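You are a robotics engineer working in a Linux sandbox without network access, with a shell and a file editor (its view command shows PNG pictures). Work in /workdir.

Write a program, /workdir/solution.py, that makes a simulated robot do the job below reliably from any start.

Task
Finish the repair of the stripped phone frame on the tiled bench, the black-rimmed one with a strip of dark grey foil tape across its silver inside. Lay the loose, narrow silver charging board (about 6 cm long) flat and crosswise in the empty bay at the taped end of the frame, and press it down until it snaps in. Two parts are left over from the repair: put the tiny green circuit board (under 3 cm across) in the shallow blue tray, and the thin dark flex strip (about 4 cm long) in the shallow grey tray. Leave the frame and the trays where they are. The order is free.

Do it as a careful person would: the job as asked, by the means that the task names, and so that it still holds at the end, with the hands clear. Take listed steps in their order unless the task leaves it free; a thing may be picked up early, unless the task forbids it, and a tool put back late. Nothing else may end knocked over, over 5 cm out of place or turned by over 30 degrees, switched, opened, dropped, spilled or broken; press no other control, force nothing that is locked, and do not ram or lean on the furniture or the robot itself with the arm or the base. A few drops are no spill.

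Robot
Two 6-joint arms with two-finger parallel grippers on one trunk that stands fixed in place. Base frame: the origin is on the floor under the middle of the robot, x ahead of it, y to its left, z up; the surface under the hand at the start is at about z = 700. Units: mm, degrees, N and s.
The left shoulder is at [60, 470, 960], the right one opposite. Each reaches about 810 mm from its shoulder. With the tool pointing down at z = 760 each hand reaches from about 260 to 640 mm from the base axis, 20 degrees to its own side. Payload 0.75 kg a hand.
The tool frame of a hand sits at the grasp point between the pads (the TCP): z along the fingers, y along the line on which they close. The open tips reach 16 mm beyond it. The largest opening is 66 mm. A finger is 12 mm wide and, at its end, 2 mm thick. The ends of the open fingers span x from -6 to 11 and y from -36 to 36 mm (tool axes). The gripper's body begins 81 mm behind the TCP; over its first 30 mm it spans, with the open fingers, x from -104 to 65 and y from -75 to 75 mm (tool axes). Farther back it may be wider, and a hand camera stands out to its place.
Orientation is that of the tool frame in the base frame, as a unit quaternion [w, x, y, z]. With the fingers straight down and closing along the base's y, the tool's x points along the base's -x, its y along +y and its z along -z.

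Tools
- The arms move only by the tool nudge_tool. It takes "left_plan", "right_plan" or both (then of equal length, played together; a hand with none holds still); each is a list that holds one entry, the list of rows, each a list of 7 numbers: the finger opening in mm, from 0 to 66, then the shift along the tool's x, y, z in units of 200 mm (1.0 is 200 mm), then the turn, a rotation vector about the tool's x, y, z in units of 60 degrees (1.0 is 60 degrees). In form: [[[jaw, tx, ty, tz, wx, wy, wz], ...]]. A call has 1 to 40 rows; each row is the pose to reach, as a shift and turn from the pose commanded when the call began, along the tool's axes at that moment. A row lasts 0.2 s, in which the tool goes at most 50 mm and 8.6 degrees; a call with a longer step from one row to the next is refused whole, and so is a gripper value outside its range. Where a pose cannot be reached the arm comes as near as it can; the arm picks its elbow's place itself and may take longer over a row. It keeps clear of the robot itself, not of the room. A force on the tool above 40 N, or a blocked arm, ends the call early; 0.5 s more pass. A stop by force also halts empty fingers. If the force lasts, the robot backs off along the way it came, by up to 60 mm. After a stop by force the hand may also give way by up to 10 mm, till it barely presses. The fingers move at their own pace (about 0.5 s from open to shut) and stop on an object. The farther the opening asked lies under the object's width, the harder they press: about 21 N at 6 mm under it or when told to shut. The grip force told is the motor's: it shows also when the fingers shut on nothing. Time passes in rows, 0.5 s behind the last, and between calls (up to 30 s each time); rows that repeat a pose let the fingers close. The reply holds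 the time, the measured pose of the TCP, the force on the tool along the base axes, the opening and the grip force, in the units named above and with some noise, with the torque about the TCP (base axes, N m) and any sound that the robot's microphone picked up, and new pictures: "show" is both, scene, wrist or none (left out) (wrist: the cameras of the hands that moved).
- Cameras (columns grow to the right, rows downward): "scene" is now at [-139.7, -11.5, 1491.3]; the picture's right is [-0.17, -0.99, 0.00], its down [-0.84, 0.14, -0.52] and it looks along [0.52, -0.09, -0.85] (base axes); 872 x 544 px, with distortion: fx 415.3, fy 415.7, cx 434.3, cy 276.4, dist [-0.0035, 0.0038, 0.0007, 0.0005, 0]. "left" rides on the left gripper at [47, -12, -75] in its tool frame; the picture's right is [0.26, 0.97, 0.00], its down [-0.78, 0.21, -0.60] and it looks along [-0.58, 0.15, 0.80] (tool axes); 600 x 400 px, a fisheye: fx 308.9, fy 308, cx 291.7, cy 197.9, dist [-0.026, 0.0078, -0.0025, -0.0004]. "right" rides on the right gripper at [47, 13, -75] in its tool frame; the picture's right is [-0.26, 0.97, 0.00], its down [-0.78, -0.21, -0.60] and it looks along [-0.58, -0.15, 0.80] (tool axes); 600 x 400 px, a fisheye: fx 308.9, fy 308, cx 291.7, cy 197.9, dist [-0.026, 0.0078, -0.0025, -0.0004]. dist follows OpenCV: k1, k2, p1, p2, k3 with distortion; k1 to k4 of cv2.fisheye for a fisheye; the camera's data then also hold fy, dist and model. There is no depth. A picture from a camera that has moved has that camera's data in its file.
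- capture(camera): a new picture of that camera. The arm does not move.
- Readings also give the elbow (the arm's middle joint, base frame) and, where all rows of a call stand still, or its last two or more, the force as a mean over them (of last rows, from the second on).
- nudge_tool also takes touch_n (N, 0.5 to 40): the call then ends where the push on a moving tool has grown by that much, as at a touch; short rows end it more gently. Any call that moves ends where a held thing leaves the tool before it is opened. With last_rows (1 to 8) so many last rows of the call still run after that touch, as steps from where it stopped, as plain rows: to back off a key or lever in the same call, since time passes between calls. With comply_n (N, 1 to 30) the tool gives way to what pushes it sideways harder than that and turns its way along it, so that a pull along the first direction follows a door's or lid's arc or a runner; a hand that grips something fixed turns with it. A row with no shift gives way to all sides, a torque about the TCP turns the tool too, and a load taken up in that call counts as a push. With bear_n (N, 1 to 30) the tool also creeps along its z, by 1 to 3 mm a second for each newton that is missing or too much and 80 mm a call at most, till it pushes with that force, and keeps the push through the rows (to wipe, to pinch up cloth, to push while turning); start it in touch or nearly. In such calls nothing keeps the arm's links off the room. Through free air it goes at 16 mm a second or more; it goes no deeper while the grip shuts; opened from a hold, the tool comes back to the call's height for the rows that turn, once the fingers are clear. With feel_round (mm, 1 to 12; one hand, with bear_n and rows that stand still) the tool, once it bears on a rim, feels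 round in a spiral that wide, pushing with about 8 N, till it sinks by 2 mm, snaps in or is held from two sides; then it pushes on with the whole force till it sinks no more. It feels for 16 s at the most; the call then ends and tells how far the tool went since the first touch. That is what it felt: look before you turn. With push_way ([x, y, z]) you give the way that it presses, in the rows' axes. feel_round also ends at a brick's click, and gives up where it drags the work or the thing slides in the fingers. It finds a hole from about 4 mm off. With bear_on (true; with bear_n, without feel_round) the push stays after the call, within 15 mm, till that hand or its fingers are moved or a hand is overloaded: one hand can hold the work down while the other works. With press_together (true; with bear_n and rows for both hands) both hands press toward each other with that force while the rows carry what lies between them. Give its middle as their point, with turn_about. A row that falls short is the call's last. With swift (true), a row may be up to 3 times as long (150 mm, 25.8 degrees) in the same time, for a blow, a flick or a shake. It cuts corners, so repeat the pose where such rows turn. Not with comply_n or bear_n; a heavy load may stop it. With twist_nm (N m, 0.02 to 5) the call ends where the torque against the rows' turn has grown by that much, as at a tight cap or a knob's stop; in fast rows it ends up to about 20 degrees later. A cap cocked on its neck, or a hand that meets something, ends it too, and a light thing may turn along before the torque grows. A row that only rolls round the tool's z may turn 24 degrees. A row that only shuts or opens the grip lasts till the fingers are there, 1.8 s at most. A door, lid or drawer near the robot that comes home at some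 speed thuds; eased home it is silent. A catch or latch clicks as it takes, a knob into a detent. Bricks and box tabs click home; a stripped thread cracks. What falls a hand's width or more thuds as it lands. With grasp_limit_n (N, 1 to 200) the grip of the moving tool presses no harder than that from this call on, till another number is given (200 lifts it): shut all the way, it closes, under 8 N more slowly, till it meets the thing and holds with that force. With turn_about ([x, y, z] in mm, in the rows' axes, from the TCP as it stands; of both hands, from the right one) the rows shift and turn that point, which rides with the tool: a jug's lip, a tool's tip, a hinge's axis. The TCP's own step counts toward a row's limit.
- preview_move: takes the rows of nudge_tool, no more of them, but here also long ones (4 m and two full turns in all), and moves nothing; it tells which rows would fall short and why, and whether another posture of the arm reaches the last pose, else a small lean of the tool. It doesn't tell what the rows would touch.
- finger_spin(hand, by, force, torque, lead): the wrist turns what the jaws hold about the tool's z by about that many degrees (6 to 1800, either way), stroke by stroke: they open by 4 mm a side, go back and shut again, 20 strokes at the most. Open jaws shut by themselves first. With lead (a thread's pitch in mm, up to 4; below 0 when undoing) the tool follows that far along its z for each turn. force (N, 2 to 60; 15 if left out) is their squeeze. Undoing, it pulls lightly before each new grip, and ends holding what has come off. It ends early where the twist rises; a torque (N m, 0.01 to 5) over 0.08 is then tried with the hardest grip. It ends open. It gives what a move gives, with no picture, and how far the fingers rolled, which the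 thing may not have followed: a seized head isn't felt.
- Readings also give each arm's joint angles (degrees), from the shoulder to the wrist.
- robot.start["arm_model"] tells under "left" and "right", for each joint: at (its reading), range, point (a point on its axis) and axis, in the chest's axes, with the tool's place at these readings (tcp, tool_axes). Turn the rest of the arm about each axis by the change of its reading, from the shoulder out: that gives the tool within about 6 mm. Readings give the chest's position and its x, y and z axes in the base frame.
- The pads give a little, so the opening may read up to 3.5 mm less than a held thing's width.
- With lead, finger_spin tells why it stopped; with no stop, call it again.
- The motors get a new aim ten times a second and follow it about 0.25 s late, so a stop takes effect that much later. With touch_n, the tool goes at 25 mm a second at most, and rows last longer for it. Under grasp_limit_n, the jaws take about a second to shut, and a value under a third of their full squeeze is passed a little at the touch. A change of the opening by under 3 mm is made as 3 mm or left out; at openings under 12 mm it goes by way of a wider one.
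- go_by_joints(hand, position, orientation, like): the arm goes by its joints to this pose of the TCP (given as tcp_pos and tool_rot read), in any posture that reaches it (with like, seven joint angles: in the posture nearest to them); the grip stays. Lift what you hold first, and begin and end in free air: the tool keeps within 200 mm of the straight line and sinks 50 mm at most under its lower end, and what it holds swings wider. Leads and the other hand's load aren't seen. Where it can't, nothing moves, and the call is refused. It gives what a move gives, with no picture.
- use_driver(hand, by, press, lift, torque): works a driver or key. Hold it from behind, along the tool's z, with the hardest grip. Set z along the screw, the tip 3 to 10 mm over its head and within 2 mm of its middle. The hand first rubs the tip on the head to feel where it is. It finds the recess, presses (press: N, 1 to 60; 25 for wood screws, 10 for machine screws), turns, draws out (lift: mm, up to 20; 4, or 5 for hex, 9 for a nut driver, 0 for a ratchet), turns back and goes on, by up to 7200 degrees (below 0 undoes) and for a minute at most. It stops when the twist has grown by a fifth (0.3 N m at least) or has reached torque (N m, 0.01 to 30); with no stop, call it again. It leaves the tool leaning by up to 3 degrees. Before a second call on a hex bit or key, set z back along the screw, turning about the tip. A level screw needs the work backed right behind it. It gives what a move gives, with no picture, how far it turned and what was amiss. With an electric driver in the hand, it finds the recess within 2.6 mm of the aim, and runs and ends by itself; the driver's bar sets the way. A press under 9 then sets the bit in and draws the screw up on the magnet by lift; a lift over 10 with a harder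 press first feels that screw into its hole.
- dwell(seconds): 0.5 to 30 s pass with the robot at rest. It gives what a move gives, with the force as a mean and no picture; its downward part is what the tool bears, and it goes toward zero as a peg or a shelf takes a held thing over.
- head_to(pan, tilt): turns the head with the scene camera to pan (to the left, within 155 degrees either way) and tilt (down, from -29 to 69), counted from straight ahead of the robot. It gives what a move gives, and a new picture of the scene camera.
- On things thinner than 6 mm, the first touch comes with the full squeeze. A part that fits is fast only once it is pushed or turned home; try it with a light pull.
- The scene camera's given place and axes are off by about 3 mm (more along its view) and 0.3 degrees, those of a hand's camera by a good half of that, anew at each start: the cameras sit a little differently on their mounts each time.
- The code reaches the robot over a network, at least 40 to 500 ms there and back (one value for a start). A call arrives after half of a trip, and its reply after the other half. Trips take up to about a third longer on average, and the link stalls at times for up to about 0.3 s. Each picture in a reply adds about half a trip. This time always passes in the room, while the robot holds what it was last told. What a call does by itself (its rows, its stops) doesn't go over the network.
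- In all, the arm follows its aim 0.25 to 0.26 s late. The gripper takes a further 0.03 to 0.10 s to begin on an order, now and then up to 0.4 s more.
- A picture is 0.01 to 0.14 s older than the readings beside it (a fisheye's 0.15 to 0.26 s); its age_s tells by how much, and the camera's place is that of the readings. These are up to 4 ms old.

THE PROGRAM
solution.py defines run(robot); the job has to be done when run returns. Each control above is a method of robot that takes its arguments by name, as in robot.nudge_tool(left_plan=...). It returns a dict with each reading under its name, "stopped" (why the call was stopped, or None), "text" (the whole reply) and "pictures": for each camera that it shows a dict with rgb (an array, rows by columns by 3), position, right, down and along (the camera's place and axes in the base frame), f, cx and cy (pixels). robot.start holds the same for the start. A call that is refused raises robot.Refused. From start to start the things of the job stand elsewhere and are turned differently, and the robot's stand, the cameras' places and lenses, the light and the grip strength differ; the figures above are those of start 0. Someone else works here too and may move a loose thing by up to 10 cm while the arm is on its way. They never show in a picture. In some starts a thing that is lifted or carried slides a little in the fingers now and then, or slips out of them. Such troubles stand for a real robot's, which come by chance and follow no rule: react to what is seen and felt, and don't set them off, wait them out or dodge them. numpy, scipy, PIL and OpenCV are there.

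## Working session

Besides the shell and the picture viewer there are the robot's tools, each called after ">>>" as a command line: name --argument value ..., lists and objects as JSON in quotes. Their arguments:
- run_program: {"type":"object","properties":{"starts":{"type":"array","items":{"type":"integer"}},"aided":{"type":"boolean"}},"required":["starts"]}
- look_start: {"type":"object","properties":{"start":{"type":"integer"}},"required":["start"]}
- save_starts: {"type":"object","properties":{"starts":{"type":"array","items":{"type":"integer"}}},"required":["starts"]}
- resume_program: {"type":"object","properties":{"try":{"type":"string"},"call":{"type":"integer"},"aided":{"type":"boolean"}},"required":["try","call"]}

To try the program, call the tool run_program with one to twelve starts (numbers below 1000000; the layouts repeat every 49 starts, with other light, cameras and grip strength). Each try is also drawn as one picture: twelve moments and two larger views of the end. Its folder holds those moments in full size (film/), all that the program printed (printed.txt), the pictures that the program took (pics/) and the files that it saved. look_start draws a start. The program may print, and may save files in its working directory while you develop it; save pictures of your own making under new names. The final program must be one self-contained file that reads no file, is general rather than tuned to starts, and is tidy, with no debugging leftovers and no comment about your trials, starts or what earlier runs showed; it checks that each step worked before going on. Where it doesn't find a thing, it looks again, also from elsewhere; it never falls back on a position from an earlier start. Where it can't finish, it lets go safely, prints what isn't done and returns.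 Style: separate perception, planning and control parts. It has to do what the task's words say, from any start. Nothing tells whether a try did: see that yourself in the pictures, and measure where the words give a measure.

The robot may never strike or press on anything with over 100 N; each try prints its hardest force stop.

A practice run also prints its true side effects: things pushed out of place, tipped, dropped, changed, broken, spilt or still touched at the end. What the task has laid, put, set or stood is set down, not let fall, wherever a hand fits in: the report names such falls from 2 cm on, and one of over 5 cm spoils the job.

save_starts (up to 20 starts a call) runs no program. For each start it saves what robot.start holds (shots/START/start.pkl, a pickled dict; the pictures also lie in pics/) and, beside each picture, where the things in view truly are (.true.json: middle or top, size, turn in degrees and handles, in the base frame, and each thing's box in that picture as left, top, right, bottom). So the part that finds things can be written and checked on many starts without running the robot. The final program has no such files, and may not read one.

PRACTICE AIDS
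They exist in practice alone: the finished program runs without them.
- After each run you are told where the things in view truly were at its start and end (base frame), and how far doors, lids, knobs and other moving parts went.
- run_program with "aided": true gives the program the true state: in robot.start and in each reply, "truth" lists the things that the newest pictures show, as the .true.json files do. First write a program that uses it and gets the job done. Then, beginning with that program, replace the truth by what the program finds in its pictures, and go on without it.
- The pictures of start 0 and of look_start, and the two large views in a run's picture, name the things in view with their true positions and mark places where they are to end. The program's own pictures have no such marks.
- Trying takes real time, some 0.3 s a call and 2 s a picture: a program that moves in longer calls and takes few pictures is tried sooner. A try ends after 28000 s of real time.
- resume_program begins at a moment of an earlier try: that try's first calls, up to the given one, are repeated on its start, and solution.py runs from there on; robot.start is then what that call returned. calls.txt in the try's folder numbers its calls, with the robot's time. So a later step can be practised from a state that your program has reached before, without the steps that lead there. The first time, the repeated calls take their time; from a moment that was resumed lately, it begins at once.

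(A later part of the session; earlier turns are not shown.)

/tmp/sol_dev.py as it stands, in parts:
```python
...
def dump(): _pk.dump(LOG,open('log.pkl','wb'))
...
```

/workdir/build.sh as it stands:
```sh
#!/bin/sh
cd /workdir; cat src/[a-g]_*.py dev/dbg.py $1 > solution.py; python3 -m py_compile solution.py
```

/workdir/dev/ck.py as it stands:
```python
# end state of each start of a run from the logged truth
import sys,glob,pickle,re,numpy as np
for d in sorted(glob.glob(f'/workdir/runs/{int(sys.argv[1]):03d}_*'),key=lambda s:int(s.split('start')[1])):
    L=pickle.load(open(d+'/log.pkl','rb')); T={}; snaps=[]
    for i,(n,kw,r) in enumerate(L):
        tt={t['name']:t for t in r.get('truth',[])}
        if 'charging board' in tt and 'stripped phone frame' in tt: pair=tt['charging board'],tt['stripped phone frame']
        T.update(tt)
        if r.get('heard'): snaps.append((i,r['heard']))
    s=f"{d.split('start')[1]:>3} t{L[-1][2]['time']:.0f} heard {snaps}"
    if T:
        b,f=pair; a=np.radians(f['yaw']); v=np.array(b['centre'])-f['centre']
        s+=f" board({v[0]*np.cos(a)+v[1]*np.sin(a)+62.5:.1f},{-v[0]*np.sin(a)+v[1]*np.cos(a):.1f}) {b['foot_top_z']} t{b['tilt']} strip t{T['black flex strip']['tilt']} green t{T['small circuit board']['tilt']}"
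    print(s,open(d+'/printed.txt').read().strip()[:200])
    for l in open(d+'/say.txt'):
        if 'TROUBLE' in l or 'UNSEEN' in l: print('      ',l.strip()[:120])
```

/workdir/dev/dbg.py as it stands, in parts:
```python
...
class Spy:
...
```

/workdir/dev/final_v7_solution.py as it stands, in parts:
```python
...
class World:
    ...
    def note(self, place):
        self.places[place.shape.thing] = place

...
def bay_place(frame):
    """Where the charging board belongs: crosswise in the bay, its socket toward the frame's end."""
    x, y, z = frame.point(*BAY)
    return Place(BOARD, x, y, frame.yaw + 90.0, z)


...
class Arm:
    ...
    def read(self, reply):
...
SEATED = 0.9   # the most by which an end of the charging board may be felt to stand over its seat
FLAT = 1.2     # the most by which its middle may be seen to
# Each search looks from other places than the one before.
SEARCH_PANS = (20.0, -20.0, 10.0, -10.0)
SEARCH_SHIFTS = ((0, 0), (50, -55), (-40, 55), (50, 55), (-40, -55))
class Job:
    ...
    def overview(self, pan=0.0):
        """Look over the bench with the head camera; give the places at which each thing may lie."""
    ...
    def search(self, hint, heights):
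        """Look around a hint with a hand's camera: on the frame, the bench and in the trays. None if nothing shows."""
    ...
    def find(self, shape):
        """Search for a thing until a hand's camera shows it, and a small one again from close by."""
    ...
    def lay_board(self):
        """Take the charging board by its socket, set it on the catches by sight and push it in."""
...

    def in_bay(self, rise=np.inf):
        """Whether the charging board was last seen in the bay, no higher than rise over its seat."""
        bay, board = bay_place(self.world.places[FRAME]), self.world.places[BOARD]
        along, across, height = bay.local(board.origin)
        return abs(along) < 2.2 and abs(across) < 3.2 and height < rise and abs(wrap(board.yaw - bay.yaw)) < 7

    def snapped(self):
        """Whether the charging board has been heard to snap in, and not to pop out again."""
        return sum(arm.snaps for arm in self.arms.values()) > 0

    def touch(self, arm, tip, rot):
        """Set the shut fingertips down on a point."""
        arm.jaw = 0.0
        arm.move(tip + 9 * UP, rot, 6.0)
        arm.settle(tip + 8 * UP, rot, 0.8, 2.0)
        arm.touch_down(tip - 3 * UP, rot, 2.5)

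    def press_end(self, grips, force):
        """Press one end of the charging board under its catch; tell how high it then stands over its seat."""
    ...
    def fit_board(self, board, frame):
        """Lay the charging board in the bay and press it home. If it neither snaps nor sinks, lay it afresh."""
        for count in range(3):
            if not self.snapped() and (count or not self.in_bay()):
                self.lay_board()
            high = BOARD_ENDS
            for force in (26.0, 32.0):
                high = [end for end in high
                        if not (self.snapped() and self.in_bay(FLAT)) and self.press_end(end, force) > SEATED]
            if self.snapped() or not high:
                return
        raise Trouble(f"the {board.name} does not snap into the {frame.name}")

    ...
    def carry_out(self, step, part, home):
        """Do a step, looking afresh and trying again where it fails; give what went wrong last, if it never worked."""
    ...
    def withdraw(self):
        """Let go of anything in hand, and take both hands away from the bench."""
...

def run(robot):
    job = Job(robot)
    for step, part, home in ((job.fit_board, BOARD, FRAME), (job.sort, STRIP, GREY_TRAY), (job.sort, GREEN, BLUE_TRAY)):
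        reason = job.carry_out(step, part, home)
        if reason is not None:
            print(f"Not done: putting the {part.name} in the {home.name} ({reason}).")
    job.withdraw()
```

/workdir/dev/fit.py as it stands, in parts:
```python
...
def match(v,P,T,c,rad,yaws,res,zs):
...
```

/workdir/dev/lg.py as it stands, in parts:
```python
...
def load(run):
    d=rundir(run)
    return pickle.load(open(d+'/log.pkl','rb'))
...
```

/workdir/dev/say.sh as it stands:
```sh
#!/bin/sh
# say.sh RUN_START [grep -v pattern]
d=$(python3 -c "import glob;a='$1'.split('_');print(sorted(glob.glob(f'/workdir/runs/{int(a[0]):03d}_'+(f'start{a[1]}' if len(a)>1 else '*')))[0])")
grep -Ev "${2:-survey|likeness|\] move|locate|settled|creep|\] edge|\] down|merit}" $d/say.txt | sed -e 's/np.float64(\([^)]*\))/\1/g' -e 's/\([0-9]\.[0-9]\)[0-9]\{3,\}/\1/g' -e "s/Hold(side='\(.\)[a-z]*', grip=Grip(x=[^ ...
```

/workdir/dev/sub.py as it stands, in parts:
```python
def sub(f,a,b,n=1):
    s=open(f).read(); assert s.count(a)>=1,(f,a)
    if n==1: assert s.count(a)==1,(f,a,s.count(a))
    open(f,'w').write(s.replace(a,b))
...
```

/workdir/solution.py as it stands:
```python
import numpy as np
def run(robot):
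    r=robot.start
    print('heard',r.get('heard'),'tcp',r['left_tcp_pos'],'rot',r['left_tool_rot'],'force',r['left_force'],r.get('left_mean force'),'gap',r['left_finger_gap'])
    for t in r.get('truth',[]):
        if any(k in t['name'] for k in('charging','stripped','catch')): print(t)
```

```bash
cd /workdir; cat dev/rp.py | head -40; echo ----; cat dev/replay.py | head -40; echo ----; cat src/d_kin.py | sed -n 1,60p; ls shots | tr '\n' ' '
```

```text
# replay a logged run through the current sources (only valid while the calls stay the same)
from S import *
import S
class End(BaseException): pass
class Fake:
    class Refused(Exception): pass
    def __init__(s,run): s.L=load(run); s.start=s.L[0][2]; s.i=0
    def __getattr__(s,n):
        def g(**kw):
            s.i+=1
            if s.i>=len(s.L) or s.L[s.i][0]!=n: raise End(s.i,n)
            return s.L[s.i][2]
        return g
for n in ('tr','tinfo','terr'): setattr(S._m,n,lambda *a:'')
if __name__=='__main__':
    R=Fake(sys.argv[1]); keep=HandEye.keep
    def k2(self,picture,fit):
        keep(self,picture,fit)
        print(R.i+1,self.side,'err',self.error,'sd',np.sqrt(np.diag(self.covariance))[2:],'m %.2f'%fit.matched,end=' ')
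        self.last=picture
        print()
    HandEye.keep=k2
    loc=HandEye.locate
    def l2(self,picture,known,radius,free,ground=BENCH):
        p=loc(self,picture,known,radius,free,ground)
        if p is not None and len(p.shape.spots):
            C=self.covariance; self.covariance=np.diag(np.square([1,1,8,8,8,1.])); q,f=self.fit(picture,p,(3,2,1.5,1.5)); self.covariance=C
            print('      free',p.shape.name[:6],f.values[2:5],'sd',np.sqrt(np.diag(f.covariance))[2:5],'m %.2f'%f.matched)
        return p
    HandEye.locate=l2
    try:
        job=Job(R); job.overview(); job.carry_out(job.fit_board,BOARD,FRAME)
    except End as e: print('end',e)
----
# replay a logged run against its own (or the current) solution: replay(run, until, path)
import sys,types,pickle,os,numpy as np
from lg import rundir,load
class Stop(BaseException): pass
class Fake:
    Refused=type('Refused',(Exception,),{})
    def __init__(s,L,until): s.L=L; s.start=L[0][2]; s.i=0; s.until=until
    def __getattr__(s,n):
        def g(**kw):
            s.i+=1
            if s.i>=min(s.until,len(s.L)): raise Stop
            assert s.L[s.i][0]==n,(s.i,n,s.L[s.i][0])
            return s.L[s.i][2]
        return g
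def module(run,path=None):
    m=types.ModuleType('sol'); sys.modules['sol']=m; p=path or rundir(run)+'/solution.py'
    exec(compile(open(p).read(),p,'exec'),m.__dict__); m.dump=lambda:None; m.trace=lambda *a:None; return m
def replay(m,run,until):
    try: m.run(Fake(load(run),until))
    except Stop: pass
----
# ------------------------------------------------------------------ planning

class Trouble(Exception):
    """A step did not work out."""


class Lost(Trouble):
    """A thing is not where it was."""

    def __init__(self, shape):
        super().__init__(f"the {shape.name} is not where it was")
        self.shape = shape


class Chain:
    """Kinematics of one arm, from its six moving joints to the fingertips."""

    MOVING = [0, 1, 3, 4, 5, 6]
    WRIST = 200.0   # from the wrist to the fingertips

    def __init__(self, side, start):
        model = start["arm_model"][side]
        chest, frame = np.array(start["chest position"]), np.array(start["chest axes"]).T
        self.home = np.array(model["at"])[self.MOVING]
        self.limits = np.array(model["range"], float)[self.MOVING]
        self.limits[4, 0] = 5.0   # in a straight wrist the joints swing wide for a small turn of the hand
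        self.points = np.array(model["point"])[self.MOVING] @ frame.T + chest
        axes = np.array(model["axis"])[self.MOVING] @ frame.T
        self.axes = axes / np.linalg.norm(axes, axis=1, keepdims=True)
        self.rot = Rotation.from_matrix(frame @ np.array(model["tool_axes"]).T).as_matrix()
        self.tip = frame @ model["tcp"] + chest + self.rot @ TIP
        self.shoulder = self.points[1]

    def links(self, joints):
        """Each joint's axis and a point on it, the fingertips' place and the tool's rotation."""
        rot, shift, axes, points = np.eye(3), np.zeros(3), [], []
        for axis, point, angle in zip(self.axes, self.points, joints - self.home):
            axes.append(rot @ axis)
            points.append(rot @ point + shift)
            step = turn(axis * angle)
            shift, rot = shift + rot @ (point - step @ point), rot @ step
        return np.array(axes), np.array(points), rot @ self.tip + shift, rot @ self.rot

    def forward(self, joints):
        """The fingertips' place, the tool's rotation, and their slopes per degree of each joint."""
        axes, points, tip, rot = self.links(joints)
        return tip, rot, np.vstack([np.radians(np.cross(axes, tip - points)).T, axes.T])

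    def softness(self, joints):
        """How far each joint sags from its aim under the arm's weight, and how far it lags by friction."""
        axes, points, tip, _ = self.links(joints)
        wrist, hand = (np.cross(end - points, -UP / 1000) for end in (points[4], tip))
        wrist, hand = (axes * wrist).sum(1), (axes * hand).sum(1)
        sag = wrist * [0, 1.33, 1.25, 0, 0, 0] + hand * [0, 1.8, 0, 2.5, 0.9, 0]
        return sag, np.abs(wrist) * [0, 1.46, 0.47, 0, 0, 0] + [0.12, 0.45, 0.28, 0.10, 0.11, 0.15]

    def step(self, joints, miss, moving):
        """The change of the moving joints that best makes up a small miss of the pose."""
        slopes = self.forward(joints)[2] * np.isin(range(6), moving)
        weighted = slopes.T * [1.0, 1.0, 1.0, 0.4, 0.4, 0.7]
0 1 10 11 12 13 14 15 16 17 18 19 2 3 4 5 6 7 8 9 
```

```bash
cd /workdir; sed -n 1,232p src/e_plan.py
```

```text
@dataclass(frozen=True)
class Grip:
    """A way to pinch a thing, in its own frame: where the fingers stand, the hand's heading,
    the width and the height of what lies between them, and by how much they open wider than that."""
    x: float
    y: float
    z: float
    yaw: float
    width: float
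    depth: float
    cost: float = 0.0
    flip_cost: float = 0.0
    play: float = 9.0


@dataclass(frozen=True)
class Cage:
    """A loose grip that turns a thin part on the bench: the fingers' gap, and the degrees by which the part lags."""
    grip: Grip
    gap: float
    lag: float

    def mirrored(self):
        return Cage(replace(self.grip, y=-self.grip.y, yaw=-self.grip.yaw), self.gap, self.lag)


@dataclass(frozen=True)
class Overhang:
    """How a thin part lies to be taken over the bench's edge, with its own x pointing out.

    Its origin stays inside the edge by inside, give or take slack, and its heading, which repeats after period,
    is off by skew at most. The fingers pass the edge at margin. The cages turn it to the left and to the right.
    """
    inside: float
    slack: float
    period: float
    skew: float
    margin: float
    left: Cage
    right: Cage

    def mirrored(self):
        return replace(self, left=self.right.mirrored(), right=self.left.mirrored())


GRIPS = {STRIP: [Grip(0.0, 0.0, 0.0, -0.5, 5.8, 1.3)],
         STRIP_BACK: [Grip(0.0, 0.0, 0.0, 0.5, 5.8, 1.3)],
         STRIP_ON_EDGE: [Grip(0.0, 0.0, 1.5, 0.0, 0.8, 4.0)],
         GREEN: [Grip(5.1, -1.3, 0.0, 0.0, 22.6, 1.2), Grip(-1.1, -1.5, 0.0, 90.0, 26.9, 1.2, 0.5)],
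         GREEN_BACK: [Grip(5.1, 1.3, 0.0, 0.0, 22.6, 1.2), Grip(-1.1, 1.5, 0.0, 90.0, 26.9, 1.2, 0.5)],
         BOARD: [Grip(0.0, 4.0, 1.3, 90.0, 8.2, 2.7, flip_cost=20.0, play=6.5),   # flipped, the fingers hide the frame
                 Grip(0.0, 4.0, 1.3, 0.0, 7.0, 2.7, 10.0, play=6.5)]}
STRIP_CAGE = Cage(GRIPS[STRIP][0], 10.5, 18.5)
OVERHANGS = {STRIP: Overhang(9.0, 2.5, 180.0, 10.0, 1.5, STRIP_CAGE, STRIP_CAGE),
             GREEN: Overhang(5.2, 1.5, 360.0, 8.0, 0.8, Cage(Grip(3.5, -1.3, 0.0, 0.0, 22.6, 1.2), 25.5, 13.0),
                             Cage(Grip(-1.1, -4.0, 0.0, 90.0, 26.9, 1.2), 28.8, 15.0))}
OVERHANGS.update({STRIP_BACK: OVERHANGS[STRIP].mirrored(), GREEN_BACK: OVERHANGS[GREEN].mirrored()})
BOARD_ENDS = [[Grip(24.5 * end, 0.0, 1.25, 90.0, 0.0, 2.0, flip_cost=6.0),
               Grip(22.5 * end, 0.0, 1.25, 0.0, 0.0, 2.7, 2.0)] for end in (-1, 1)]
BAY = (-62.5, -0.1, 1.5)   # the middle of the bay's floor, in the frame's own axes
BITE = 3.0                 # how far under the bench's top the fingers reach beside its edge
FINGER_TAPER = 19.0        # degrees by which a finger's narrow side slants
TRAY_FLOOR = 2.0
MAX_STRETCH = 588.0
RELAY_COST = 5.0           # of laying a part down on the way and taking it afresh
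STAND_PLACE = Place(STAND, 0.0, 0.0, 0.0)


@dataclass(frozen=True)
class Hold:
    """Which arm takes a thing by which grip, how the hand is turned to it and how far it leans."""
    side: str
    grip: Grip
    flip: float
    lean: float

    @property
    def jaw(self):
        return self.grip.width + self.grip.play

    def pose(self, place):
        """The fingertips' place and the tool's rotation when the thing lies at place."""
        grip, yaw, lean = self.grip, place.yaw + self.grip.yaw + self.flip, np.radians(self.lean)
        ahead = np.sign(lean) * max(0.0, TIP_HALF * np.cos(lean) - grip.depth / max(2 * np.tan(abs(lean)), 1e-3))
        tip = place.point(grip.x, grip.y, grip.z + tip_drop(self.lean)) + ahead * heading(yaw)
        return tip, hand_rotation(yaw, self.lean)


@dataclass(frozen=True)
class Shove:
    """One move of a thin part on the bench: turned by sweep between fingers gap apart, or dragged under shut ones."""
    hold: Hold
    goal: Place
    gap: float = 0.0
    sweep: float = 0.0


def hand_points(jaw):
    """Points on the outside of the hand, in the tool's axes from the fingertips; the last three are its camera's."""
    fingers = [(x, side * (jaw / 2 + out), -back) for side in (1, -1)
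               for back, half, thick in ((0, 5, 2), (8, 7, 6), (16, 9, 10), (24, 12, 13), (50, 22, 23), (80, 34, 33))
               for x in (-half, half) for out in (0, thick)]
    body = [(x, y, -97) for x in (-32, 25) for y in (-75, -25, 25, 75)]
    body += [(x, y, -100) for x in (-110, -70) for y in (-40, 0, 40)] + [(63, y, -90) for y in (-30, 0, 30)]
    return np.array(fingers + body, float)


class World:
    """Where things were last seen, and the room that they leave."""

    def __init__(self):
        self.places, self.cans = {}, []
        self.edge = None   # the x of the bench's front edge
        self.tried = []    # the holds that were tried, each with the place of its thing
        self.lifted = set()   # the parts that were picked up, and so may have fallen on something

    def note(self, place):
        self.places[place.shape.thing] = place

    def is_free(self, place):
        """Whether a thing can lie level at a place: a small one not on the frame, nor on a tray's wall."""
        if place.shape.thing in LARGE:
            return True
        margins = {BOARD: 1.0 if BOARD in self.lifted else -12.0, STRIP_ON_EDGE: 6.0}   # a rim looks like the latter
        margin = margins.get(place.shape, -4.0)
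        gaps = [self.places[tray].clearance(place.origin) for tray in TRAYS if tray in self.places]
        off_walls = all(gap > max(2.0, margin) or gap < -8 and place.z > BENCH_Z for gap in gaps)
        return off_walls and self.frame_gap(place) > margin

    def frame_gap(self, place):
        """How far a small thing lies from the frame; negative where it overlaps it."""
        corners = place.shape.corners() @ yawed(place.yaw).T + place.origin
        points = np.linspace(corners, np.roll(corners, 2, 0), 6)
        return self.places[FRAME].clearance(points).min() if FRAME in self.places else np.inf

    def others(self, *ignore):
        return [place for place in (*self.places.values(), *self.cans) if place.shape.thing not in ignore]

    def room(self, points, ignore=()):
        """The least distance from points to anything but the bench."""
        gaps = []
        for place in (STAND_PLACE, *self.others()):
            if place.shape.thing not in ignore:
                level = place.clearance(points)
                if place.shape in TRAYS:
                    level = np.abs(level + 6) - 6
                gaps.append(np.maximum(level, points[:, 2] - place.z - place.shape.height))
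        return float(np.min(gaps, initial=1000.0))

    def strain(self, chain, hold, place, ignore):
        """What speaks against a hold at a place: a stretched arm and little room; infinite if it cannot be."""
        tip, rot = hold.pose(place)
        stretch = max(chain.stretch(tip + lift * UP, rot) for lift in (0, 40))
        if stretch > MAX_STRETCH:
            return np.inf
        room = self.room(tip + hand_points(hold.jaw + 6) @ rot.T, ignore)
        return np.inf if room < -2 else (max(0, stretch - 535) / 22) ** 2 + (max(0, 15 - room) / 5) ** 2

    def distrust(self, hold, place):
        """What speaks against a hold because one like it has been tried on a thing that still lies there."""
        return sum(7.0 * np.exp(-abs(hold.lean - other.lean) / 25) for other, there in self.tried
                   if other == replace(hold, lean=other.lean) and is_near(place, there, 12, 12))

    def slides_free(self, start, end):
        """Whether a part can slide straight from one place to another without nearing anything."""
        way = np.linspace(start.origin, end.origin, 2 + int(distance(start, end) / 12))
        points = way[:, None] + start.shape.corners()[::2] @ yawed(start.yaw).T
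        gaps = [other.clearance(points).min(1) for other in self.others(start.shape.thing)]
        return all(gap.min() >= min(10.0, gap[0] - 0.5) for gap in gaps)

    def elbow_room(self, place):
        """How far a part could turn freely at a place, in mm beyond its own radius."""
        gaps = [other.clearance(place.origin) for other in self.others(place.shape.thing)]
        return min(gaps + [place.x - self.edge]) - place.shape.radius


def cheapest_first(options):
    """Those of the options (cost, ...) that are possible at all, sorted by cost."""
    return sorted((option for option in options if option[0] < np.inf), key=lambda option: option[0])


def plan_holds(world, chains, place, grips, ignore):
    """Every hold that the arms can take on a thing at place, as (cost, hold), the cheapest first."""
    options = []
    for side, grip, flip, lean in product(chains, grips, (0.0, 180.0), range(-40, 41, 5)):
        hold = Hold(side, grip, flip, lean)
        cost = grip.cost + grip.flip_cost * flip / 180 + (lean / 12) ** 2 + world.distrust(hold, place)
        cost += world.strain(chains[side], hold, place, ignore)
        if cost < np.inf and (spare := chains[side].spare(*hold.pose(place))) > 6:
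            options.append((cost + 20 / spare, hold))
    return cheapest_first(options)


def plan_transfer(world, chains, place, goals, ignore):
    """The best way to take a thing from place to one of the goals (cost, place), as (cost, hold, goal)."""
    best, ignore = (np.inf, None, None), (place.shape.thing, *ignore)
    for cost, hold in plan_holds(world, chains, place, GRIPS[place.shape], ignore):
        if cost < best[0]:
            more, goal = plan_goal(world, chains[hold.side], hold, place, goals, ignore)
            best = min(best, (cost + more, hold, goal), key=lambda option: option[0])
    return best


def plan_goal(world, chain, hold, place, goals, ignore):
    """The cheapest of the goals for a thing that is held so and comes from place, as (cost, goal)."""
    options = [(cost + world.strain(chain, hold, goal, ignore) + abs(wrap(goal.yaw - place.yaw)) / 180, goal)
               for cost, goal in goals]
    for cost, goal in cheapest_first(options):
        if (spare := chain.spare(*hold.pose(goal))) > 6:
            return cost + 20 / spare, goal
    return np.inf, None


def tray_goals(part, tray):
    """Places for a part well inside a tray; the middle costs least."""
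    return [(np.hypot(x / 50, y / 25) ** 2, Place(part, *tray.point(x, y)[:2], yaw, tray.z + TRAY_FLOOR))
            for x, y, yaw in product((-40, 0, 40), (-15, 0, 15), range(0, 360, 30))]


def relay_goals(world, chains, part, goals, ignore):
    """Free places amid the bench from which a part can be taken on to the cheapest of the goals."""
    holds = plan_holds(world, chains, cheapest_first(goals)[0][1], GRIPS[part], (part, *ignore))[:6]
    relays = []
    for x, y in product(world.edge + np.array([70, 110, 150, 190]), range(-200, 201, 40)):
        if world.elbow_room(Place(part, x, y, 0.0)) > 20:
            for place in (Place(part, x, y, yaw) for yaw in range(0, 360, 30)):
                relays += [(cost + world.strain(chains[hold.side], hold, place, (part,)), place, hold)
                           for cost, hold in holds]
    return [(cost, place) for cost, place, hold in cheapest_first(relays)[:200]
            if chains[hold.side].spare(*hold.pose(place)) > 20]
```

```bash
cd /workdir; cat > dev/t63.py <<'E'
import glob,re,pickle
for d in sorted(glob.glob('/workdir/runs/0[45]*')):
    try: S=open(d+'/say.txt').read().split('\n')
    except: continue
    if int(d.split('/')[-1][:3])<48: continue
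    out=[];roll=None;last=None
    for l in S:
        m=re.match(r'\[(\d+)\] (.*)',l)
        if not m: continue
        t=m.group(2)
        if t.startswith('roll'): roll=float(t.split()[1])
        if t.startswith('over bay'): last=re.search(r'\[(.*?)\]',t).group(1).split()[1]
        if t.startswith('SOUND'): out.append('SNAP' if 'snap' in t else 'pop' if 'pop' in t else 'snd')
        if t.startswith('pressed ['):
            T=re.search(r'T (\S+) (\S+) .*tilt(\d+)',t); out.append(f"lay(r{roll:.0f} a{last} -> {T.group(1) if T else '?'} t{T.group(3) if T else '?'})")
        if t.startswith('pressed end'):
            T=re.search(r'T (\S+) (\S+) .*tilt(\d+)',t); out.append(f"end(h{t.split()[2]} {T.group(1) if T else '?'})")
        if t.startswith('inspect'):
            v=re.search(r'\[(.*?)\]',t).group(1).split(); s=f"i({float(v[1]):.1f},{float(v[2]):.1f})"
            if abs(float(v[1]))<8 and abs(float(v[0]))<8 and (not out or out[-1]!=s): out.append(s)
    if out: print(d.split('/')[-1].replace('start',''),' '.join(out))
E
python3 dev/t63.py | cut -c1-210; grep -h SOUND runs/058_start47/say.txt
```

```text
048_24 lay(r1 a0.65 -> -0.9 t3) i(-0.2,0.3) SNAP end(h1.75 -0.9) i(-0.0,0.4)
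048_25 i(2.8,-0.2) end(h3.05 -2.5) i(2.2,0.2) end(h2.84 -1.5) i(2.6,1.0) end(h3.02 -1.5) i(-1.1,3.3) i(-0.1,2.2) lay(r-5 a-0.16 -> -0.5 t6) i(0.1,1.2) SNAP end(h-0.39 -0.5) i(0.0,0.1)
048_28 lay(r9 a-0.44 -> 0.4 t4) i(-0.1,1.9) SNAP end(h-0.35 -0.6) i(-0.1,1.1)
048_30 SNAP lay(r-2 a0.6 -> -0.7 t0) i(0.4,-0.4)
048_31 SNAP lay(r9 a0.17 -> 0.3 t3) i(-0.0,0.3)
048_32 SNAP lay(r-1 a-1.31 -> -0.5 t0) i(0.1,-0.0)
048_33 SNAP lay(r1 a0.2 -> -0.8 t4) i(0.1,0.1)
048_34 lay(r10 a0.83 -> 0.3 t5) i(0.2,3.1) SNAP end(h-0.53 0.3) i(0.1,0.3)
049_35 SNAP lay(r0 a0.88 -> 0.5 t5) i(0.1,0.4)
049_36 i(1.3,1.3) end(h2.15 -2.0) i(2.7,2.3) end(h2.85 -1.6) i(2.3,2.3) i(2.5,1.1) SNAP lay(r3 a0.45 -> 0.8 t3) i(0.3,-0.1)
049_37 SNAP lay(r-0 a1.27 -> 0.3 t0) i(-0.1,0.6)
049_38 SNAP lay(r-0 a0.65 -> 0.5 t0) i(-0.1,0.4)
049_69 SNAP lay(r1 a-0.14 -> -0.1 t4) i(0.0,0.8)
049_74 SNAP lay(r-6 a-0.12 -> 0.5 t5) i(0.2,-0.1)
049_79 lay(r-3 a-0.14 -> 0.3 t3) i(-0.8,2.2) SNAP end(h-0.39 0.2) i(-0.1,-0.2)
049_81 SNAP lay(r-1 a-1.03 -> -0.3 t0) i(0.3,-0.0)
050_0 SNAP lay(r8 a0.13 -> 0.4 t5) i(0.2,0.4)
050_130 SNAP lay(r8 a0.43 -> 0.5 t1) i(-0.1,-0.3)
050_20 lay(r-0 a1.06 -> 0.7 t5) i(-0.2,2.0) SNAP end(h0.02 -0.1) i(0.1,0.8)
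050_24 lay(r8 a0.58 -> -0.1 t3) i(0.2,0.9) SNAP end(h1.95 1.1) i(-0.0,0.7)
050_35 SNAP lay(r-0 a-0.19 -> -0.4 t3) i(0.0,0.5)
050_52 SNAP lay(r10 a0.57 -> -0.1 t3) i(0.1,0.8)
050_55 snd i(6.6,-0.5) i(0.7,2.3) i(0.0,1.7) SNAP lay(r2 a0.77 -> -0.1 t1) i(-0.1,0.5)
050_84 lay(r-5 a0.1 -> 0.2 t9) i(-0.6,1.1) SNAP end(h1.76 0.2) i(0.0,0.6)
053_100 i(-0.2,0.9) SNAP end(h1.84 0.1) i(0.0,-0.2)
053_102 lay(r1 a0.68 -> 0.1 t3) i(0.0,1.8) SNAP end(h-0.31 0.2) i(-0.0,0.4)
053_103 SNAP pop lay(r8 a0.5 -> 0.7 t0) SNAP i(-0.1,0.8)
053_105 SNAP lay(r2 a-0.11 -> -0.2 t4) i(0.2,0.0)
053_106 SNAP lay(r0 a-0.62 -> 0.7 t0) i(0.2,1.2) end(h0.08 0.7) i(0.1,0.1)
053_107 SNAP lay(r0 a0.21 -> 0.1 t0) i(-0.2,0.3)
053_108 SNAP lay(r-2 a-0.79 -> -1.0 t0) i(0.8,-0.5)
053_109 SNAP lay(r2 a0.63 -> 0.4 t5) i(0.2,0.4)
053_110 SNAP lay(r0 a0.19 -> 0.2 t0) i(0.1,0.0)
053_111 SNAP lay(r0 a-0.04 -> -0.6 t1) i(0.1,0.5)
053_112 SNAP lay(r-1 a0.44 -> 0.5 t1) i(0.5,0.0)
053_99 SNAP lay(r2 a0.64 -> -0.6 t4) i(0.2,0.7)
054_106 SNAP lay(r-1 a-0.82 -> -0.3 t0) i(0.2,0.5)
054_113 lay(r0 a0.3 -> -0.1 t3) i(0.0,2.0) SNAP end(h-0.45 -0.0) i(-0.2,0.5)
054_114 lay(r-17 a-0.28 -> 0.2 t15) i(0.1,3.4) SNAP end(h-1.08 0.1) i(-0.3,1.9) end(h0.3 0.2) i(0.1,1.4)
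054_116 SNAP lay(r-1 a-0.06 -> 0.7 t0) i(0.1,-0.2)
054_117 SNAP lay(r0 a-0.06 -> -0.3 t0) i(-0.2,0.3)
054_120 SNAP lay(r-10 a-0.21 -> 0.3 t0) i(0.1,0.6)
054_121 SNAP lay(r2 a0.5 -> -0.7 t0) i(0.1,0.5)
054_124 SNAP lay(r-1 a-0.83 -> -0.3 t0) i(0.0,0.4)
054_125 SNAP lay(r17 a-0.33 -> -0.5 t5) i(-0.0,-0.2)
054_127 lay(r-2 a-1. -> 0.2 t3) i(0.3,1.9) SNAP end(h-0.85 0.2) i(-0.5,0.7)
055_119 SNAP lay(r-0 a0.7 -> -0.5 t0) i(0.1,0.2)
055_128 i(-0.2,0.8) SNAP end(h1.85 0.3) i(0.4,0.7)
055_131 lay(r-1 a-0.06 -> 0.2 t4) i(-0.2,1.8) SNAP end(h1.9 -0.8) i(-0.3,1.0)
055_168 lay(r-10 a0.51 -> 0.5 t10) i(0.4,1.8) SNAP end(h-0.65 -0.5) i(0.0,0.3)
055_70 SNAP lay(r1 a0.57 -> 0.5 t0) i(0.2,-0.3)
055_79 lay(r-1 a-0.2 -> 0.4 t3) i(0.6,0.8) SNAP end(h-0.08 0.3) i(0.2,0.0)
056_126 lay(r7 a-0.8 -> -2.0 t4) i(2.4,1.7) end(h0.45 -1.8) i(2.6,1.7) end(h2.15 -3.0) i(2.9,1.9) end(h2.15 -2.6) i(3.1,1.5) lay(r0 a-0.47 -> -0.4 t12) i(0.1,2.8) SNAP end(h-0.76 0.5) i(0.1,0.4)
056_129 lay(r1 a-0.12 -> -0.7 t2) i(0.1,3.2) end(h0.2 0.3) i(-0.4,1.5) SNAP end(h-0.03 0.3) i(0.0,0.7)
056_130 SNAP lay(r7 a-0.01 -> -0.5 t0) i(0.2,-0.5)
056_132 i(0.7,3.2) SNAP end(h-0.95 0.3) i(0.5,1.8) end(h-0.55 0.8) i(-0.6,0.7) end(h-0.35 0.8) i(-0.1,1.1)
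056_133 SNAP lay(r1 a-0.63 -> 0.2 t5) i(0.2,0.2)
056_134 lay(r6 a0.24 -> 1.2 t9) i(-0.6,2.1) SNAP end(h-0.55 -0.1) i(-0.3,1.2) end(h0.04 0.2) i(0.0,0.9)
056_135 lay(r-3 a1.05 -> -0.1 t4) i(-0.1,2.8) SNAP end(h1.05 0.7) i(0.1,0.9)
056_136 SNAP lay(r-1 a0.06 -> -0.7 t0) i(0.2,-0.1)
056_147 lay(r-2 a-0.08 -> 0.4 t11) i(0.3,2.3) end(h0.15 -0.6) i(0.1,2.4) SNAP end(h-0.25 0.4) i(0.2,1.6)
056_164 lay(r-0 a1.03 -> -0.5 t3) i(0.0,1.7) SNAP end(h-0.14 0.1) i(-0.3,0.9)
056_167 lay(r-11 a0.79 -> 0.8 t16) i(0.1,2.0) SNAP end(h0.1 -0.1) i(0.1,0.5)
056_171 SNAP lay(r1 a0.2 -> -0.3 t0) i(0.0,0.7)
058_145 lay(r6 a-0.74 -> -1.5 t5) SNAP i(0.2,0.4)
058_47 SNAP lay(r6 a-0.04 -> 0.5 t2) i(0.2,0.2)
058_96 lay(r-6 a-0.25 -> 0.5 t10) i(0.3,2.0) SNAP end(h-0.67 -0.5) i(0.1,0.6)
[61] SOUND ['heard: snap']
```

```bash
cd /workdir/dev; cat sub.py; python3 - <<'E'
from sub import *
sub(G,'''FLAT = 1.2     # the most by which its middle may be seen to
''','''FLAT = 1.2     # the most by which its middle may be seen to
CENTRED = 1.8  # the most by which it may lie across from its seat and still be pressed in
''')
sub(G,'''    def in_bay(self, rise=np.inf):
        """Whether the charging board was last seen in the bay, no higher than rise over its seat."""''','''    def in_bay(self, slack=3.2, rise=np.inf):
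        """Whether the charging board was last seen in the bay, within slack across from its seat and rise over it."""''')
sub(G,'abs(across) < 3.2 and height','abs(across) < slack and height')
sub(G,'''    def touch(self, arm, tip, rot):''','''    def needs_pressing(self):
        """Whether the charging board lies loose right over its seat, or has snapped in and still stands high."""
        return not self.in_bay(rise=FLAT) if self.snapped() else self.in_bay(CENTRED)

    def touch(self, arm, tip, rot):''')
sub(G,'''        """Lay the charging board in the bay and press it home. If it neither snaps nor sinks, lay it afresh."""
        for count in range(3):
            if not self.snapped() and (count or not self.in_bay()):
                self.lay_board()
            high = BOARD_ENDS
            for force in (26.0, 32.0):
                high = [end for end in high
                        if not (self.snapped() and self.in_bay(FLAT)) and self.press_end(end, force) > SEATED]
            if self.snapped() or not high:
                return
''','''        """Lay the charging board in the bay and press it home. Unless it is heard to snap in, lay it afresh."""
        for count in range(3):
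            if not self.snapped() and (count or not self.in_bay(CENTRED)):
                self.lay_board()
            ends = BOARD_ENDS
            for force in (26.0, 32.0):
                ends = [end for end in ends
                        if self.needs_pressing() and (self.press_end(end, force) > SEATED or not self.snapped())]
            if self.snapped():
                return
''')
E
python3 - <<'E'
import pickle
L=pickle.load(open('/workdir/runs/058_start47/log.pkl','rb'))
am=L[0][2]['arm_model']
import json
open('/workdir/dev/main_res47.py','w').write('AM='+json.dumps(am,default=lambda a:a.tolist())+'''
def run(robot):
    start=dict(robot.start); start['arm_model']=AM
    start['pictures']={**robot.capture(camera='left')['pictures'],**robot.capture(camera='right')['pictures']}
    robot=Spy(robot); robot.start=start
    try:
        job=Job(robot); job.world.lifted.add(BOARD); job.overview()
        job.find(FRAME); job.world.note(bay_place(job.world.places[FRAME])); job.find(BOARD)
        print(job.carry_out(job.fit_board,BOARD,FRAME)); job.withdraw()
    finally: dump()
''')
E
cd ..; ./build.sh dev/main_res47.py
```

```text
def sub(f,a,b,n=1):
    s=open(f).read(); assert s.count(a)>=1,(f,a)
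    if n==1: assert s.count(a)==1,(f,a,s.count(a))
    open(f,'w').write(s.replace(a,b))
A,B,C,D,E,F,G=['/workdir/src/'+n+'.py' for n in ('a_head','b_shapes','c_percept','d_kin','e_plan','f_control','g_job')]
```

>>> resume_program --try "057_start47" --call 54 --aided true

```text
start 47: the program crashed; ended at 116 s after 0 calls; force stops 0; side effects: none; picture: runs/063_start47/film.png
truly, at the start (base frame, mm): stripped phone frame middle [410.0, -50.0, 703.0], turned -90.0 degrees; small circuit board middle [298.0, 243.0, 701.0], turned 49.0 degrees; board tray top [491.0, 163.0, 702.0], turned 91.0 degrees; black flex strip middle [311.0, -130.0, 701.0], turned -41.0 degrees; scrap tray top [456.0, -249.0, 702.0], turned 86.0 degrees; grey scrap tray middle [456.0, -249.0, 712.0], turned 86.0 degrees; foil tape strip middle [394.0, -12.0, 702.0], turned -90.0 degrees; foil tape tail middle [414.0, -12.0, 702.0], turned to -0.2 degrees (shut 0.0, open 100.0); foil tape tail middle [430.0, -12.0, 702.0], turned to 0.2 degrees (shut 0.0, open 100.0); blue board tray middle [491.0, 163.0, 712.0], turned 91.0 degrees; charging board middle [370.0, 80.0, 702.0], turned -90.0 degrees; empty red can middle [566.0, 404.0, 768.0], turned -132.0 degrees; white backlight panel middle [667.0, 276.0, 713.0], turned -128.0 degrees; small ivory phone shell middle [679.0, 251.0, 709.0], turned -95.0 degrees; gold phone back cover middle [809.0, -268.0, 961.0], turned -147.0 degrees; half-peeled display middle [692.0, 304.0, 712.0], turned -122.0 degrees
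truly, at the end (base frame, mm): stripped phone frame middle [407.0, -46.0, 703.0], turned -90.0 degrees; small circuit board middle [298.0, 243.0, 701.0], turned 49.0 degrees; board tray top [491.0, 163.0, 702.0], turned 91.0 degrees; black flex strip middle [311.0, -130.0, 701.0], turned -41.0 degrees; scrap tray top [456.0, -249.0, 702.0], turned 86.0 degrees; charging board middle [407.0, 14.0, 705.0], turned -90.0 degrees; far board catch middle [439.0, 16.0, 703.0], slid to 0.8 (shut 0.0, open 1.0); near board catch middle [374.0, 16.0, 703.0], slid to 0.8 (shut 0.0, open 1.0); foil tape tail middle [411.0, -8.0, 702.0], turned to -0.2 degrees (shut 0.0, open 100.0); foil tape strip middle [391.0, -8.0, 702.0], turned -90.0 degrees; foil tape tail middle [427.0, -8.0, 702.0], turned to 0.2 degrees (shut 0.0, open 100.0); blue board tray middle [491.0, 163.0, 712.0], turned 91.0 degrees; grey scrap tray middle [456.0, -249.0, 712.0], turned 86.0 degrees; small ivory phone shell middle [679.0, 251.0, 709.0], turned -95.0 degrees; black phone back cover middle [709.0, 217.0, 702.0], turned -52.0 degrees; white backlight panel middle [667.0, 276.0, 713.0], turned -128.0 degrees
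truly, parts that move: foil tape tail turns from 0 (shut) to 100 (open) degrees: -0.2 at the start, -0.2 to -0.2 on the way, -0.2 at the end; foil tape tail turns from 0 (shut) to 100 (open) degrees: 0.2 at the start, 0.2 to 0.2 on the way, 0.2 at the end; far board catch slides from 0 (shut) to 1 (open) mm: 0.8 at the start, 0.8 to 0.8 on the way, 0.8 at the end; near board catch slides from 0 (shut) to 1 (open) mm: 0.8 at the start, 0.8 to 0.8 on the way, 0.8 at the end; foil tape tail turns from 0 (shut) to 100 (open) degrees: -0.2 at the start, -0.2 to -0.2 on the way, -0.2 at the end; foil tape tail turns from 0 (shut) to 100 (open) degrees: 0.2 at the start, 0.2 to 0.2 on the way, 0.2 at the end
ent call last):
  File "<frozen runpy>", line 203, in _run_module_as_main
  File "<frozen runpy>", line 88, in _run_code
          ~~~~~~~~~~~~~~^^^^^^^^^^^^^^^
  File "<frozen runpy>", line 294, in run_path
  File "<frozen runpy>", line 98, in _run_module_code
  File "<frozen runpy>", line 88, in _run_code
  File "solution.py", line 2149, in <module>
    AM={"left": {"at": [40.58, 8.51, 0.0, 93.41, -0.03, 78.69, 40.44], "range": [[-175.0, 175.0], [-104.0, 70.0], [0.0, 0.0], [2.0, 178.0], [-175.0, 175.0], [-105.0, 126.0], [-175.0, 175.0]], "point": [[60.0, 470.0, -48.0], [60.0, 470.0, 0.0], [60.0, 470.0, 0.0], [138.4, 402.8, 287.9], [287.0, 275.5, 246.6], [361.4, 211.9, 225.9], [360.5, 212.6, 121.2]], "axis": [[0.0, 0.0, -1.0], [0.6505, 0.7595, 0.0], [0.0, 0.0, 0.0], [0.6505, 0.7595, 0.0], [-0.7431, 0.6365, 0.2066], [0.6506, 0.7594, 0.0005], [0.0078, -0.0073, 0.9999]], "slides": [false, false, false, false, false, false, false], "tcp": [359.9, 213.3, 26.2], "tool_axes": [[-1.0, 0.0017, 0.007], [0.0018, 1.0, 0.0073], [-0.007, 0.0073, -0.9999]]}, "right": {"at": [44.78, 25.21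, 0.0, 78.71, -0.01, 76.85, 44.63], "range": [[-175.0, 175.0], [-104.0, 70.0], [0.0, 0.0], [2.0, 178.0], [-175.0, 175.0], [-105.0, 126.0], [-175.0, 175.0]], "point": [[60.0, -470.0, -48.0], [60.0, -470.0, 0.0], [60.0, -470.0, 0.0], [188.9, -342.0, 246.1], [326.7, -205.3, 198.0], [395.6, -136.9, 173.9], [394.7, -137.9, 69.2]], "axis": [[0.0, 0.0, 1.0], [-0.7044, 0.7098, 0.0], [0.0, 0.0, 0.0], [-0.7044, 0.7098, 0.0], [0.689, 0.6837, -0.2405], [-0.7044, 0.7098, -0.0002], [-0.0093, -0.0095, -0.9999]], "slides": [false, false, false, false, false, false, false], "tcp": [393.8, -138.8, -25.8], "tool_axes": [[-1.0, -0.0018, 0.0086], [-0.0019, 1.0, -0.0095], [-0.0085, -0.0095, -0.9999]]}}
                                                                                                                                                                                                                                                                                                                                                                                                                                                                                                                                                           ^^^^^
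NameError: name 'false' is not defined. Did you mean: 'False'?
```

```bash
cd /workdir; sed -i '1s/false/False/g' dev/main_res47.py; ./build.sh dev/main_res47.py
```

```text
(no output)
```

>>> resume_program --try "057_start47" --call 54 --aided true

```text
start 47: the program ran to its end; ended at 610 s after 127 calls; force stops 0; side effects: none; picture: runs/064_start47/film.png
truly, at the start (base frame, mm): stripped phone frame middle [410.0, -50.0, 703.0], turned -90.0 degrees; small circuit board middle [298.0, 243.0, 701.0], turned 49.0 degrees; board tray top [491.0, 163.0, 702.0], turned 91.0 degrees; black flex strip middle [311.0, -130.0, 701.0], turned -41.0 degrees; scrap tray top [456.0, -249.0, 702.0], turned 86.0 degrees; grey scrap tray middle [456.0, -249.0, 712.0], turned 86.0 degrees; foil tape strip middle [394.0, -12.0, 702.0], turned -90.0 degrees; foil tape tail middle [414.0, -12.0, 702.0], turned to -0.2 degrees (shut 0.0, open 100.0); foil tape tail middle [430.0, -12.0, 702.0], turned to 0.2 degrees (shut 0.0, open 100.0); blue board tray middle [491.0, 163.0, 712.0], turned 91.0 degrees; charging board middle [370.0, 80.0, 702.0], turned -90.0 degrees; empty red can middle [566.0, 404.0, 768.0], turned -132.0 degrees; white backlight panel middle [667.0, 276.0, 713.0], turned -128.0 degrees; small ivory phone shell middle [679.0, 251.0, 709.0], turned -95.0 degrees; gold phone back cover middle [809.0, -268.0, 961.0], turned -147.0 degrees; half-peeled display middle [692.0, 304.0, 712.0], turned -122.0 degrees
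truly, at the end (base frame, mm): stripped phone frame middle [404.0, -46.0, 703.0], turned -91.0 degrees; small circuit board middle [298.0, 243.0, 701.0], turned 49.0 degrees; board tray top [491.0, 163.0, 702.0], turned 91.0 degrees; black flex strip middle [311.0, -130.0, 701.0], turned -41.0 degrees; scrap tray top [456.0, -249.0, 702.0], turned 86.0 degrees; grey scrap tray middle [456.0, -249.0, 712.0], turned 86.0 degrees; empty red can middle [566.0, 404.0, 768.0], turned -132.0 degrees; blue board tray middle [491.0, 163.0, 712.0], turned 91.0 degrees; near board catch middle [373.0, 17.0, 703.0], slid to -0.0 (shut 0.0, open 1.0); charging board middle [404.0, 16.0, 704.0], turned -91.0 degrees; foil tape strip middle [388.0, -8.0, 702.0], turned -91.0 degrees; foil tape tail middle [408.0, -8.0, 702.0], turned to -0.2 degrees (shut 0.0, open 100.0); gold phone back cover middle [809.0, -268.0, 961.0], turned -147.0 degrees; foil tape tail middle [424.0, -8.0, 702.0], turned to 0.2 degrees (shut 0.0, open 100.0); white backlight panel middle [667.0, 276.0, 713.0], turned -128.0 degrees
truly, parts that move: foil tape tail turns from 0 (shut) to 100 (open) degrees: -0.2 at the start, -0.2 to -0.2 on the way, -0.2 at the end; foil tape tail turns from 0 (shut) to 100 (open) degrees: 0.2 at the start, 0.2 to 0.2 on the way, 0.2 at the end; far board catch slides from 0 (shut) to 1 (open) mm: 0.8 at the start, -0 to 0.8 on the way, -0 at the end; near board catch slides from 0 (shut) to 1 (open) mm: 0.8 at the start, -0 to 0.9 on the way, -0 at the end; foil tape tail turns from 0 (shut) to 100 (open) degrees: -0.2 at the start, -0.2 to -0.2 on the way, -0.2 at the end; foil tape tail turns from 0 (shut) to 100 (open) degrees: 0.2 at the start, 0.2 to 0.2 on the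 way, 0.2 at the end; curved tweezers arm turns from 0 (shut) to 4 (open) degrees: -0 at the start, -0 to -0 on the way, -0 at the end; foil tape tail turns from 0 (shut) to 100 (open) degrees: -0.2 at the start, -0.2 to -0.2 on the way, -0.2 at the end
None
```

```bash
cd /workdir; python3 dev/ck.py 064; dev/say.sh 64 'survey|likeness|\] move|locate|settled|creep|\] edge|merit|lower' | head -90
```

```text
 47 t610 heard [(80, 'snap')] board(0.5,-1.1) [702.0, 706.0] t0 strip t0 green t0 None
       [91] TROUBLE Lost('the phone frame is not where it was')
[8] tray grey tray(461.0,-244.0,87.8) err(5.0,5.0,2)
[8] found phone frame(405.9,-43.8,271.7) ['err(-1.1,2.2,2)', 'err(-1.1,2.2,2)']
[12] tray blue tray(481.0,159.0,92.2) err(-10.0,-4.0,1)
[12] tray blue tray(479.0,165.0,96.2) err(-12.0,2.0,5)
[12] saw phone frame(411.2,-49.8,273.9) err(4.2,-3.8,4)
[12] track 1.9 (array([ 0.06, -0.57, -1.34, -0.13, -1.34, 0.6 ]), 1.0, 0.7)
[14] tray blue tray(479.0,163.0,94.2) err(-12.0,0.0,3)
[14] tray blue tray(479.0,163.0,94.2) err(-12.0,0.0,3)
[14] tray blue tray(479.0,163.0,94.2) err(-12.0,0.0,3)
[14] saw phone frame(410.2,-50.4,274.2) err(3.2,-4.4,4)
[14] track 1.99 (array([-0.24, -0.23, -0.33, -0.38, -1.08, 0.46]), 1.0, 0.7)
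[14] found charging board(405.8,9.4,4.5) ['err(-1.2,-4.6,4)', 'err(-1.2,-4.6,4)']
[17] inspect [-9. -8.26 1.17] 5.45
[17] PLAN 4.24 False l g90.0 w8.2, flip=0.0, lean=-15) charging board(415.0,17.5,359.0)
[20] tray blue tray(481.0,143.0,96.2) err(-10.0,-20.0,5)
[20] saw phone frame(414.1,-48.9,275.3) err(7.1,-2.9,5)
[20] track 2.3 (array([-0.07, 0.14, 0.29, -1.97, -7.43, -0.84]), 1.0, 0.8)
[20] saw charging board(408.8,11.0,5.3) err(1.8,-3.0,5)
[23] tray blue tray(479.0,157.0,96.2) err(-12.0,-6.0,5)
[23] saw phone frame(415.3,-48.9,275.6) err(8.3,-2.9,6)
[23] track 2.3 (array([ 0.3 , -0.04, 0.37, -0.71, -7.58, -0.44]), 1.0, 0.8)
[23] saw charging board(409.7,11.0,5.6) err(2.7,-3.0,6)
[25] tray blue tray(479.0,157.0,96.2) err(-12.0,-6.0,5)
[25] saw phone frame(415.4,-49.0,275.6) err(8.4,-3.0,6)
[25] track 2.11 (array([ 0.03, -0.1 , 0.29, 1.27, -8.18, -0.35]), 0.7, 0.8)
[25] saw charging board(409.7,10.9,5.6) err(2.7,-3.1,6)
[29] tray blue tray(479.0,157.0,96.2) err(-12.0,-6.0,5)
[29] saw phone frame(415.8,-49.0,275.7) err(8.8,-3.0,6)
[29] track 2.18 (array([ 0.12, -0.58, 0.31, 0.28, -8.36, -0.3 ]), 0.7, 0.9)
[29] saw charging board(410.0,10.9,5.7) err(3.0,-3.1,6)
[30] down [ 0.62 -1.2 0.73] [-0.25 -0.03 -0.03] [-0.29 0.55 1.91]
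[31] pinch 703.42
[33] pinch 702.7
[35] grip 7.7 19.0 T(406.0,14.0,705.0,y-1,t15)
[36] grip 7.7 18.1 T(406.0,15.0,716.0,y0,t15)
[37] roll -11.65 0.81 0.76
[40] grip 7.7 18.4 T(413.0,22.0,729.0,y-7,t15)
[40] roll -12.11 0.81 0.72
[40] tray blue tray(479.0,157.0,96.2) err(-12.0,-6.0,5)
[40] saw phone frame(414.6,-49.1,273.3) err(9.6,-3.1,6)
[40] over bay [ 4.93 5.03 24.38] -4.01 T -5.8 4.4 z[725.0, 733.0] yaw-4.0 tilt15 []
[42] grip 7.7 18.1 T(408.0,17.0,719.0,y-3,t15)
[42] roll -11.89 0.81 0.73
[42] tray blue tray(479.0,157.0,96.2) err(-12.0,-6.0,5)
[42] saw phone frame(414.3,-48.4,273.3) err(9.3,-2.4,6)
[42] over bay [ 0.9 0.09 14.68] -0.06 T -0.6 -0.3 z[715.0, 723.0] yaw0.0 tilt15 []
[52] grip 7.7 18.5 T(408.0,17.0,713.0,y-3,t15)
[52] roll -11.4 0.82 0.68
[52] tray blue tray(479.0,157.0,96.2) err(-12.0,-6.0,5)
[52] saw phone frame(414.4,-48.4,273.4) err(9.4,-2.4,6)
[52] over bay [0.38 0.15 8.47] 0.24 T -0.6 -0.3 z[708.0, 717.0] yaw0.0 tilt15 []
[60] press 10.0 [ 1.27 -1.05 9.88] 703.77 T 1.4 0.8 z[701.0, 712.0] yaw0.0 tilt15 []
[61] press 17.0 [ 2.43 -4.07 19.44] 703.5 T 1.4 0.8 z[701.0, 712.0] yaw1.0 tilt15 []
[62] press 20.65 [ 4.84 -6.22 22.27] 702.27 T 1.4 -0.2 z[702.0, 709.0] yaw1.0 tilt14 []
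[63] pressed [-0.02 -0.57 0.31 -0.05 0.09 -0.81] [ 9.1 -7.5 4.1] T 2.4 -0.1 z[702.0, 709.0] yaw1.0 tilt14 []
[68] tray blue tray(477.0,169.0,98.2) err(-14.0,6.0,7)
[68] saw phone frame(412.5,-46.0,274.4) err(9.5,-3.0,6)
[68] track 2.13 (array([-0.12, -0.29, 0.39, 3.93, 0.12, 0.78]), 1.0, 0.8)
[68] saw charging board(408.1,14.3,4.7) err(3.1,-2.7,6)
[68] inspect [ 0.32 -2.03 1.95] 0.32
[68] inspect [ 0.32 -2.03 1.95] 0.32
[68] inspect [ 0.32 -2.03 1.95] 0.32
[68] PLAN 8.06 False r g90.0 w8.2, flip=0.0, lean=25) charging board(407.6,16.3,364.4)
[73] tray blue tray(483.0,167.0,94.2) err(-8.0,4.0,3)
[73] saw phone frame(401.3,-41.7,269.7) err(-1.7,1.3,2)
[73] track 1.73 (array([-0.08, -0.67, 0.29, 2.84, 1.13, 0.99]), 1.0, 0.7)
[73] saw charging board(402.0,18.7,0.7) err(-3.0,1.7,2)
[75] tray blue tray(483.0,165.0,92.2) err(-8.0,2.0,1)
[75] saw phone frame(400.9,-41.4,269.5) err(-2.1,1.6,2)
[75] track 1.59 (array([-0.16, -0.32, 0.09, -0.06, -0.74, 1.54]), 1.0, 0.6)
[75] saw charging board(401.3,18.9,-0.3) err(-3.7,1.9,1)
[77] tray blue tray(483.0,165.0,92.2) err(-8.0,2.0,1)
[77] saw phone frame(401.0,-41.2,269.7) err(-2.0,1.8,2)
[77] track 1.62 (array([ 0.25, 0.11, 0.1 , -0.28, -0.09, 2.53]), 1.0, 0.6)
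[77] saw charging board(401.6,19.0,0.5) err(-3.4,2.0,1)
[78] down [1.05 0.38 0.64] [ 0.07 -0.36 -0.08] [-2.32 -2.64 1.66]
[79] pinch 705.47
[81] SOUND ['heard: snap']
[81] pinch 704.68
[83] grip 7.6 18.3 T(404.0,16.0,704.0,y-1,t0)
[84] grip 7.6 18.2 T(403.0,15.0,714.0,y-1,t0)
[85] roll -2.18 0.87 0.71
[89] grip 7.6 18.5 T(411.0,15.0,729.0,y4,t1)
[89] roll -2.17 0.87 0.75
[89] tray blue tray(485.0,163.0,94.2) err(-6.0,0.0,3)
[89] saw phone frame(402.5,-32.9,274.7) err(-12.5,14.1,1) VARIANT
[89] over bay [ 9.05 -13.66 25.06] -0.17 T 0.4 0.3 z[727.0, 731.0] yaw0.0 tilt1 [('far ', -0.0), ('near', -0.0)]
[91] grip 7.6 19.3 T(401.0,28.0,718.0,y4,t1)
[91] roll -2.03 0.87 0.75
[91] tray blue tray(491.0,165.0,94.2) err(0.0,2.0,3)
```

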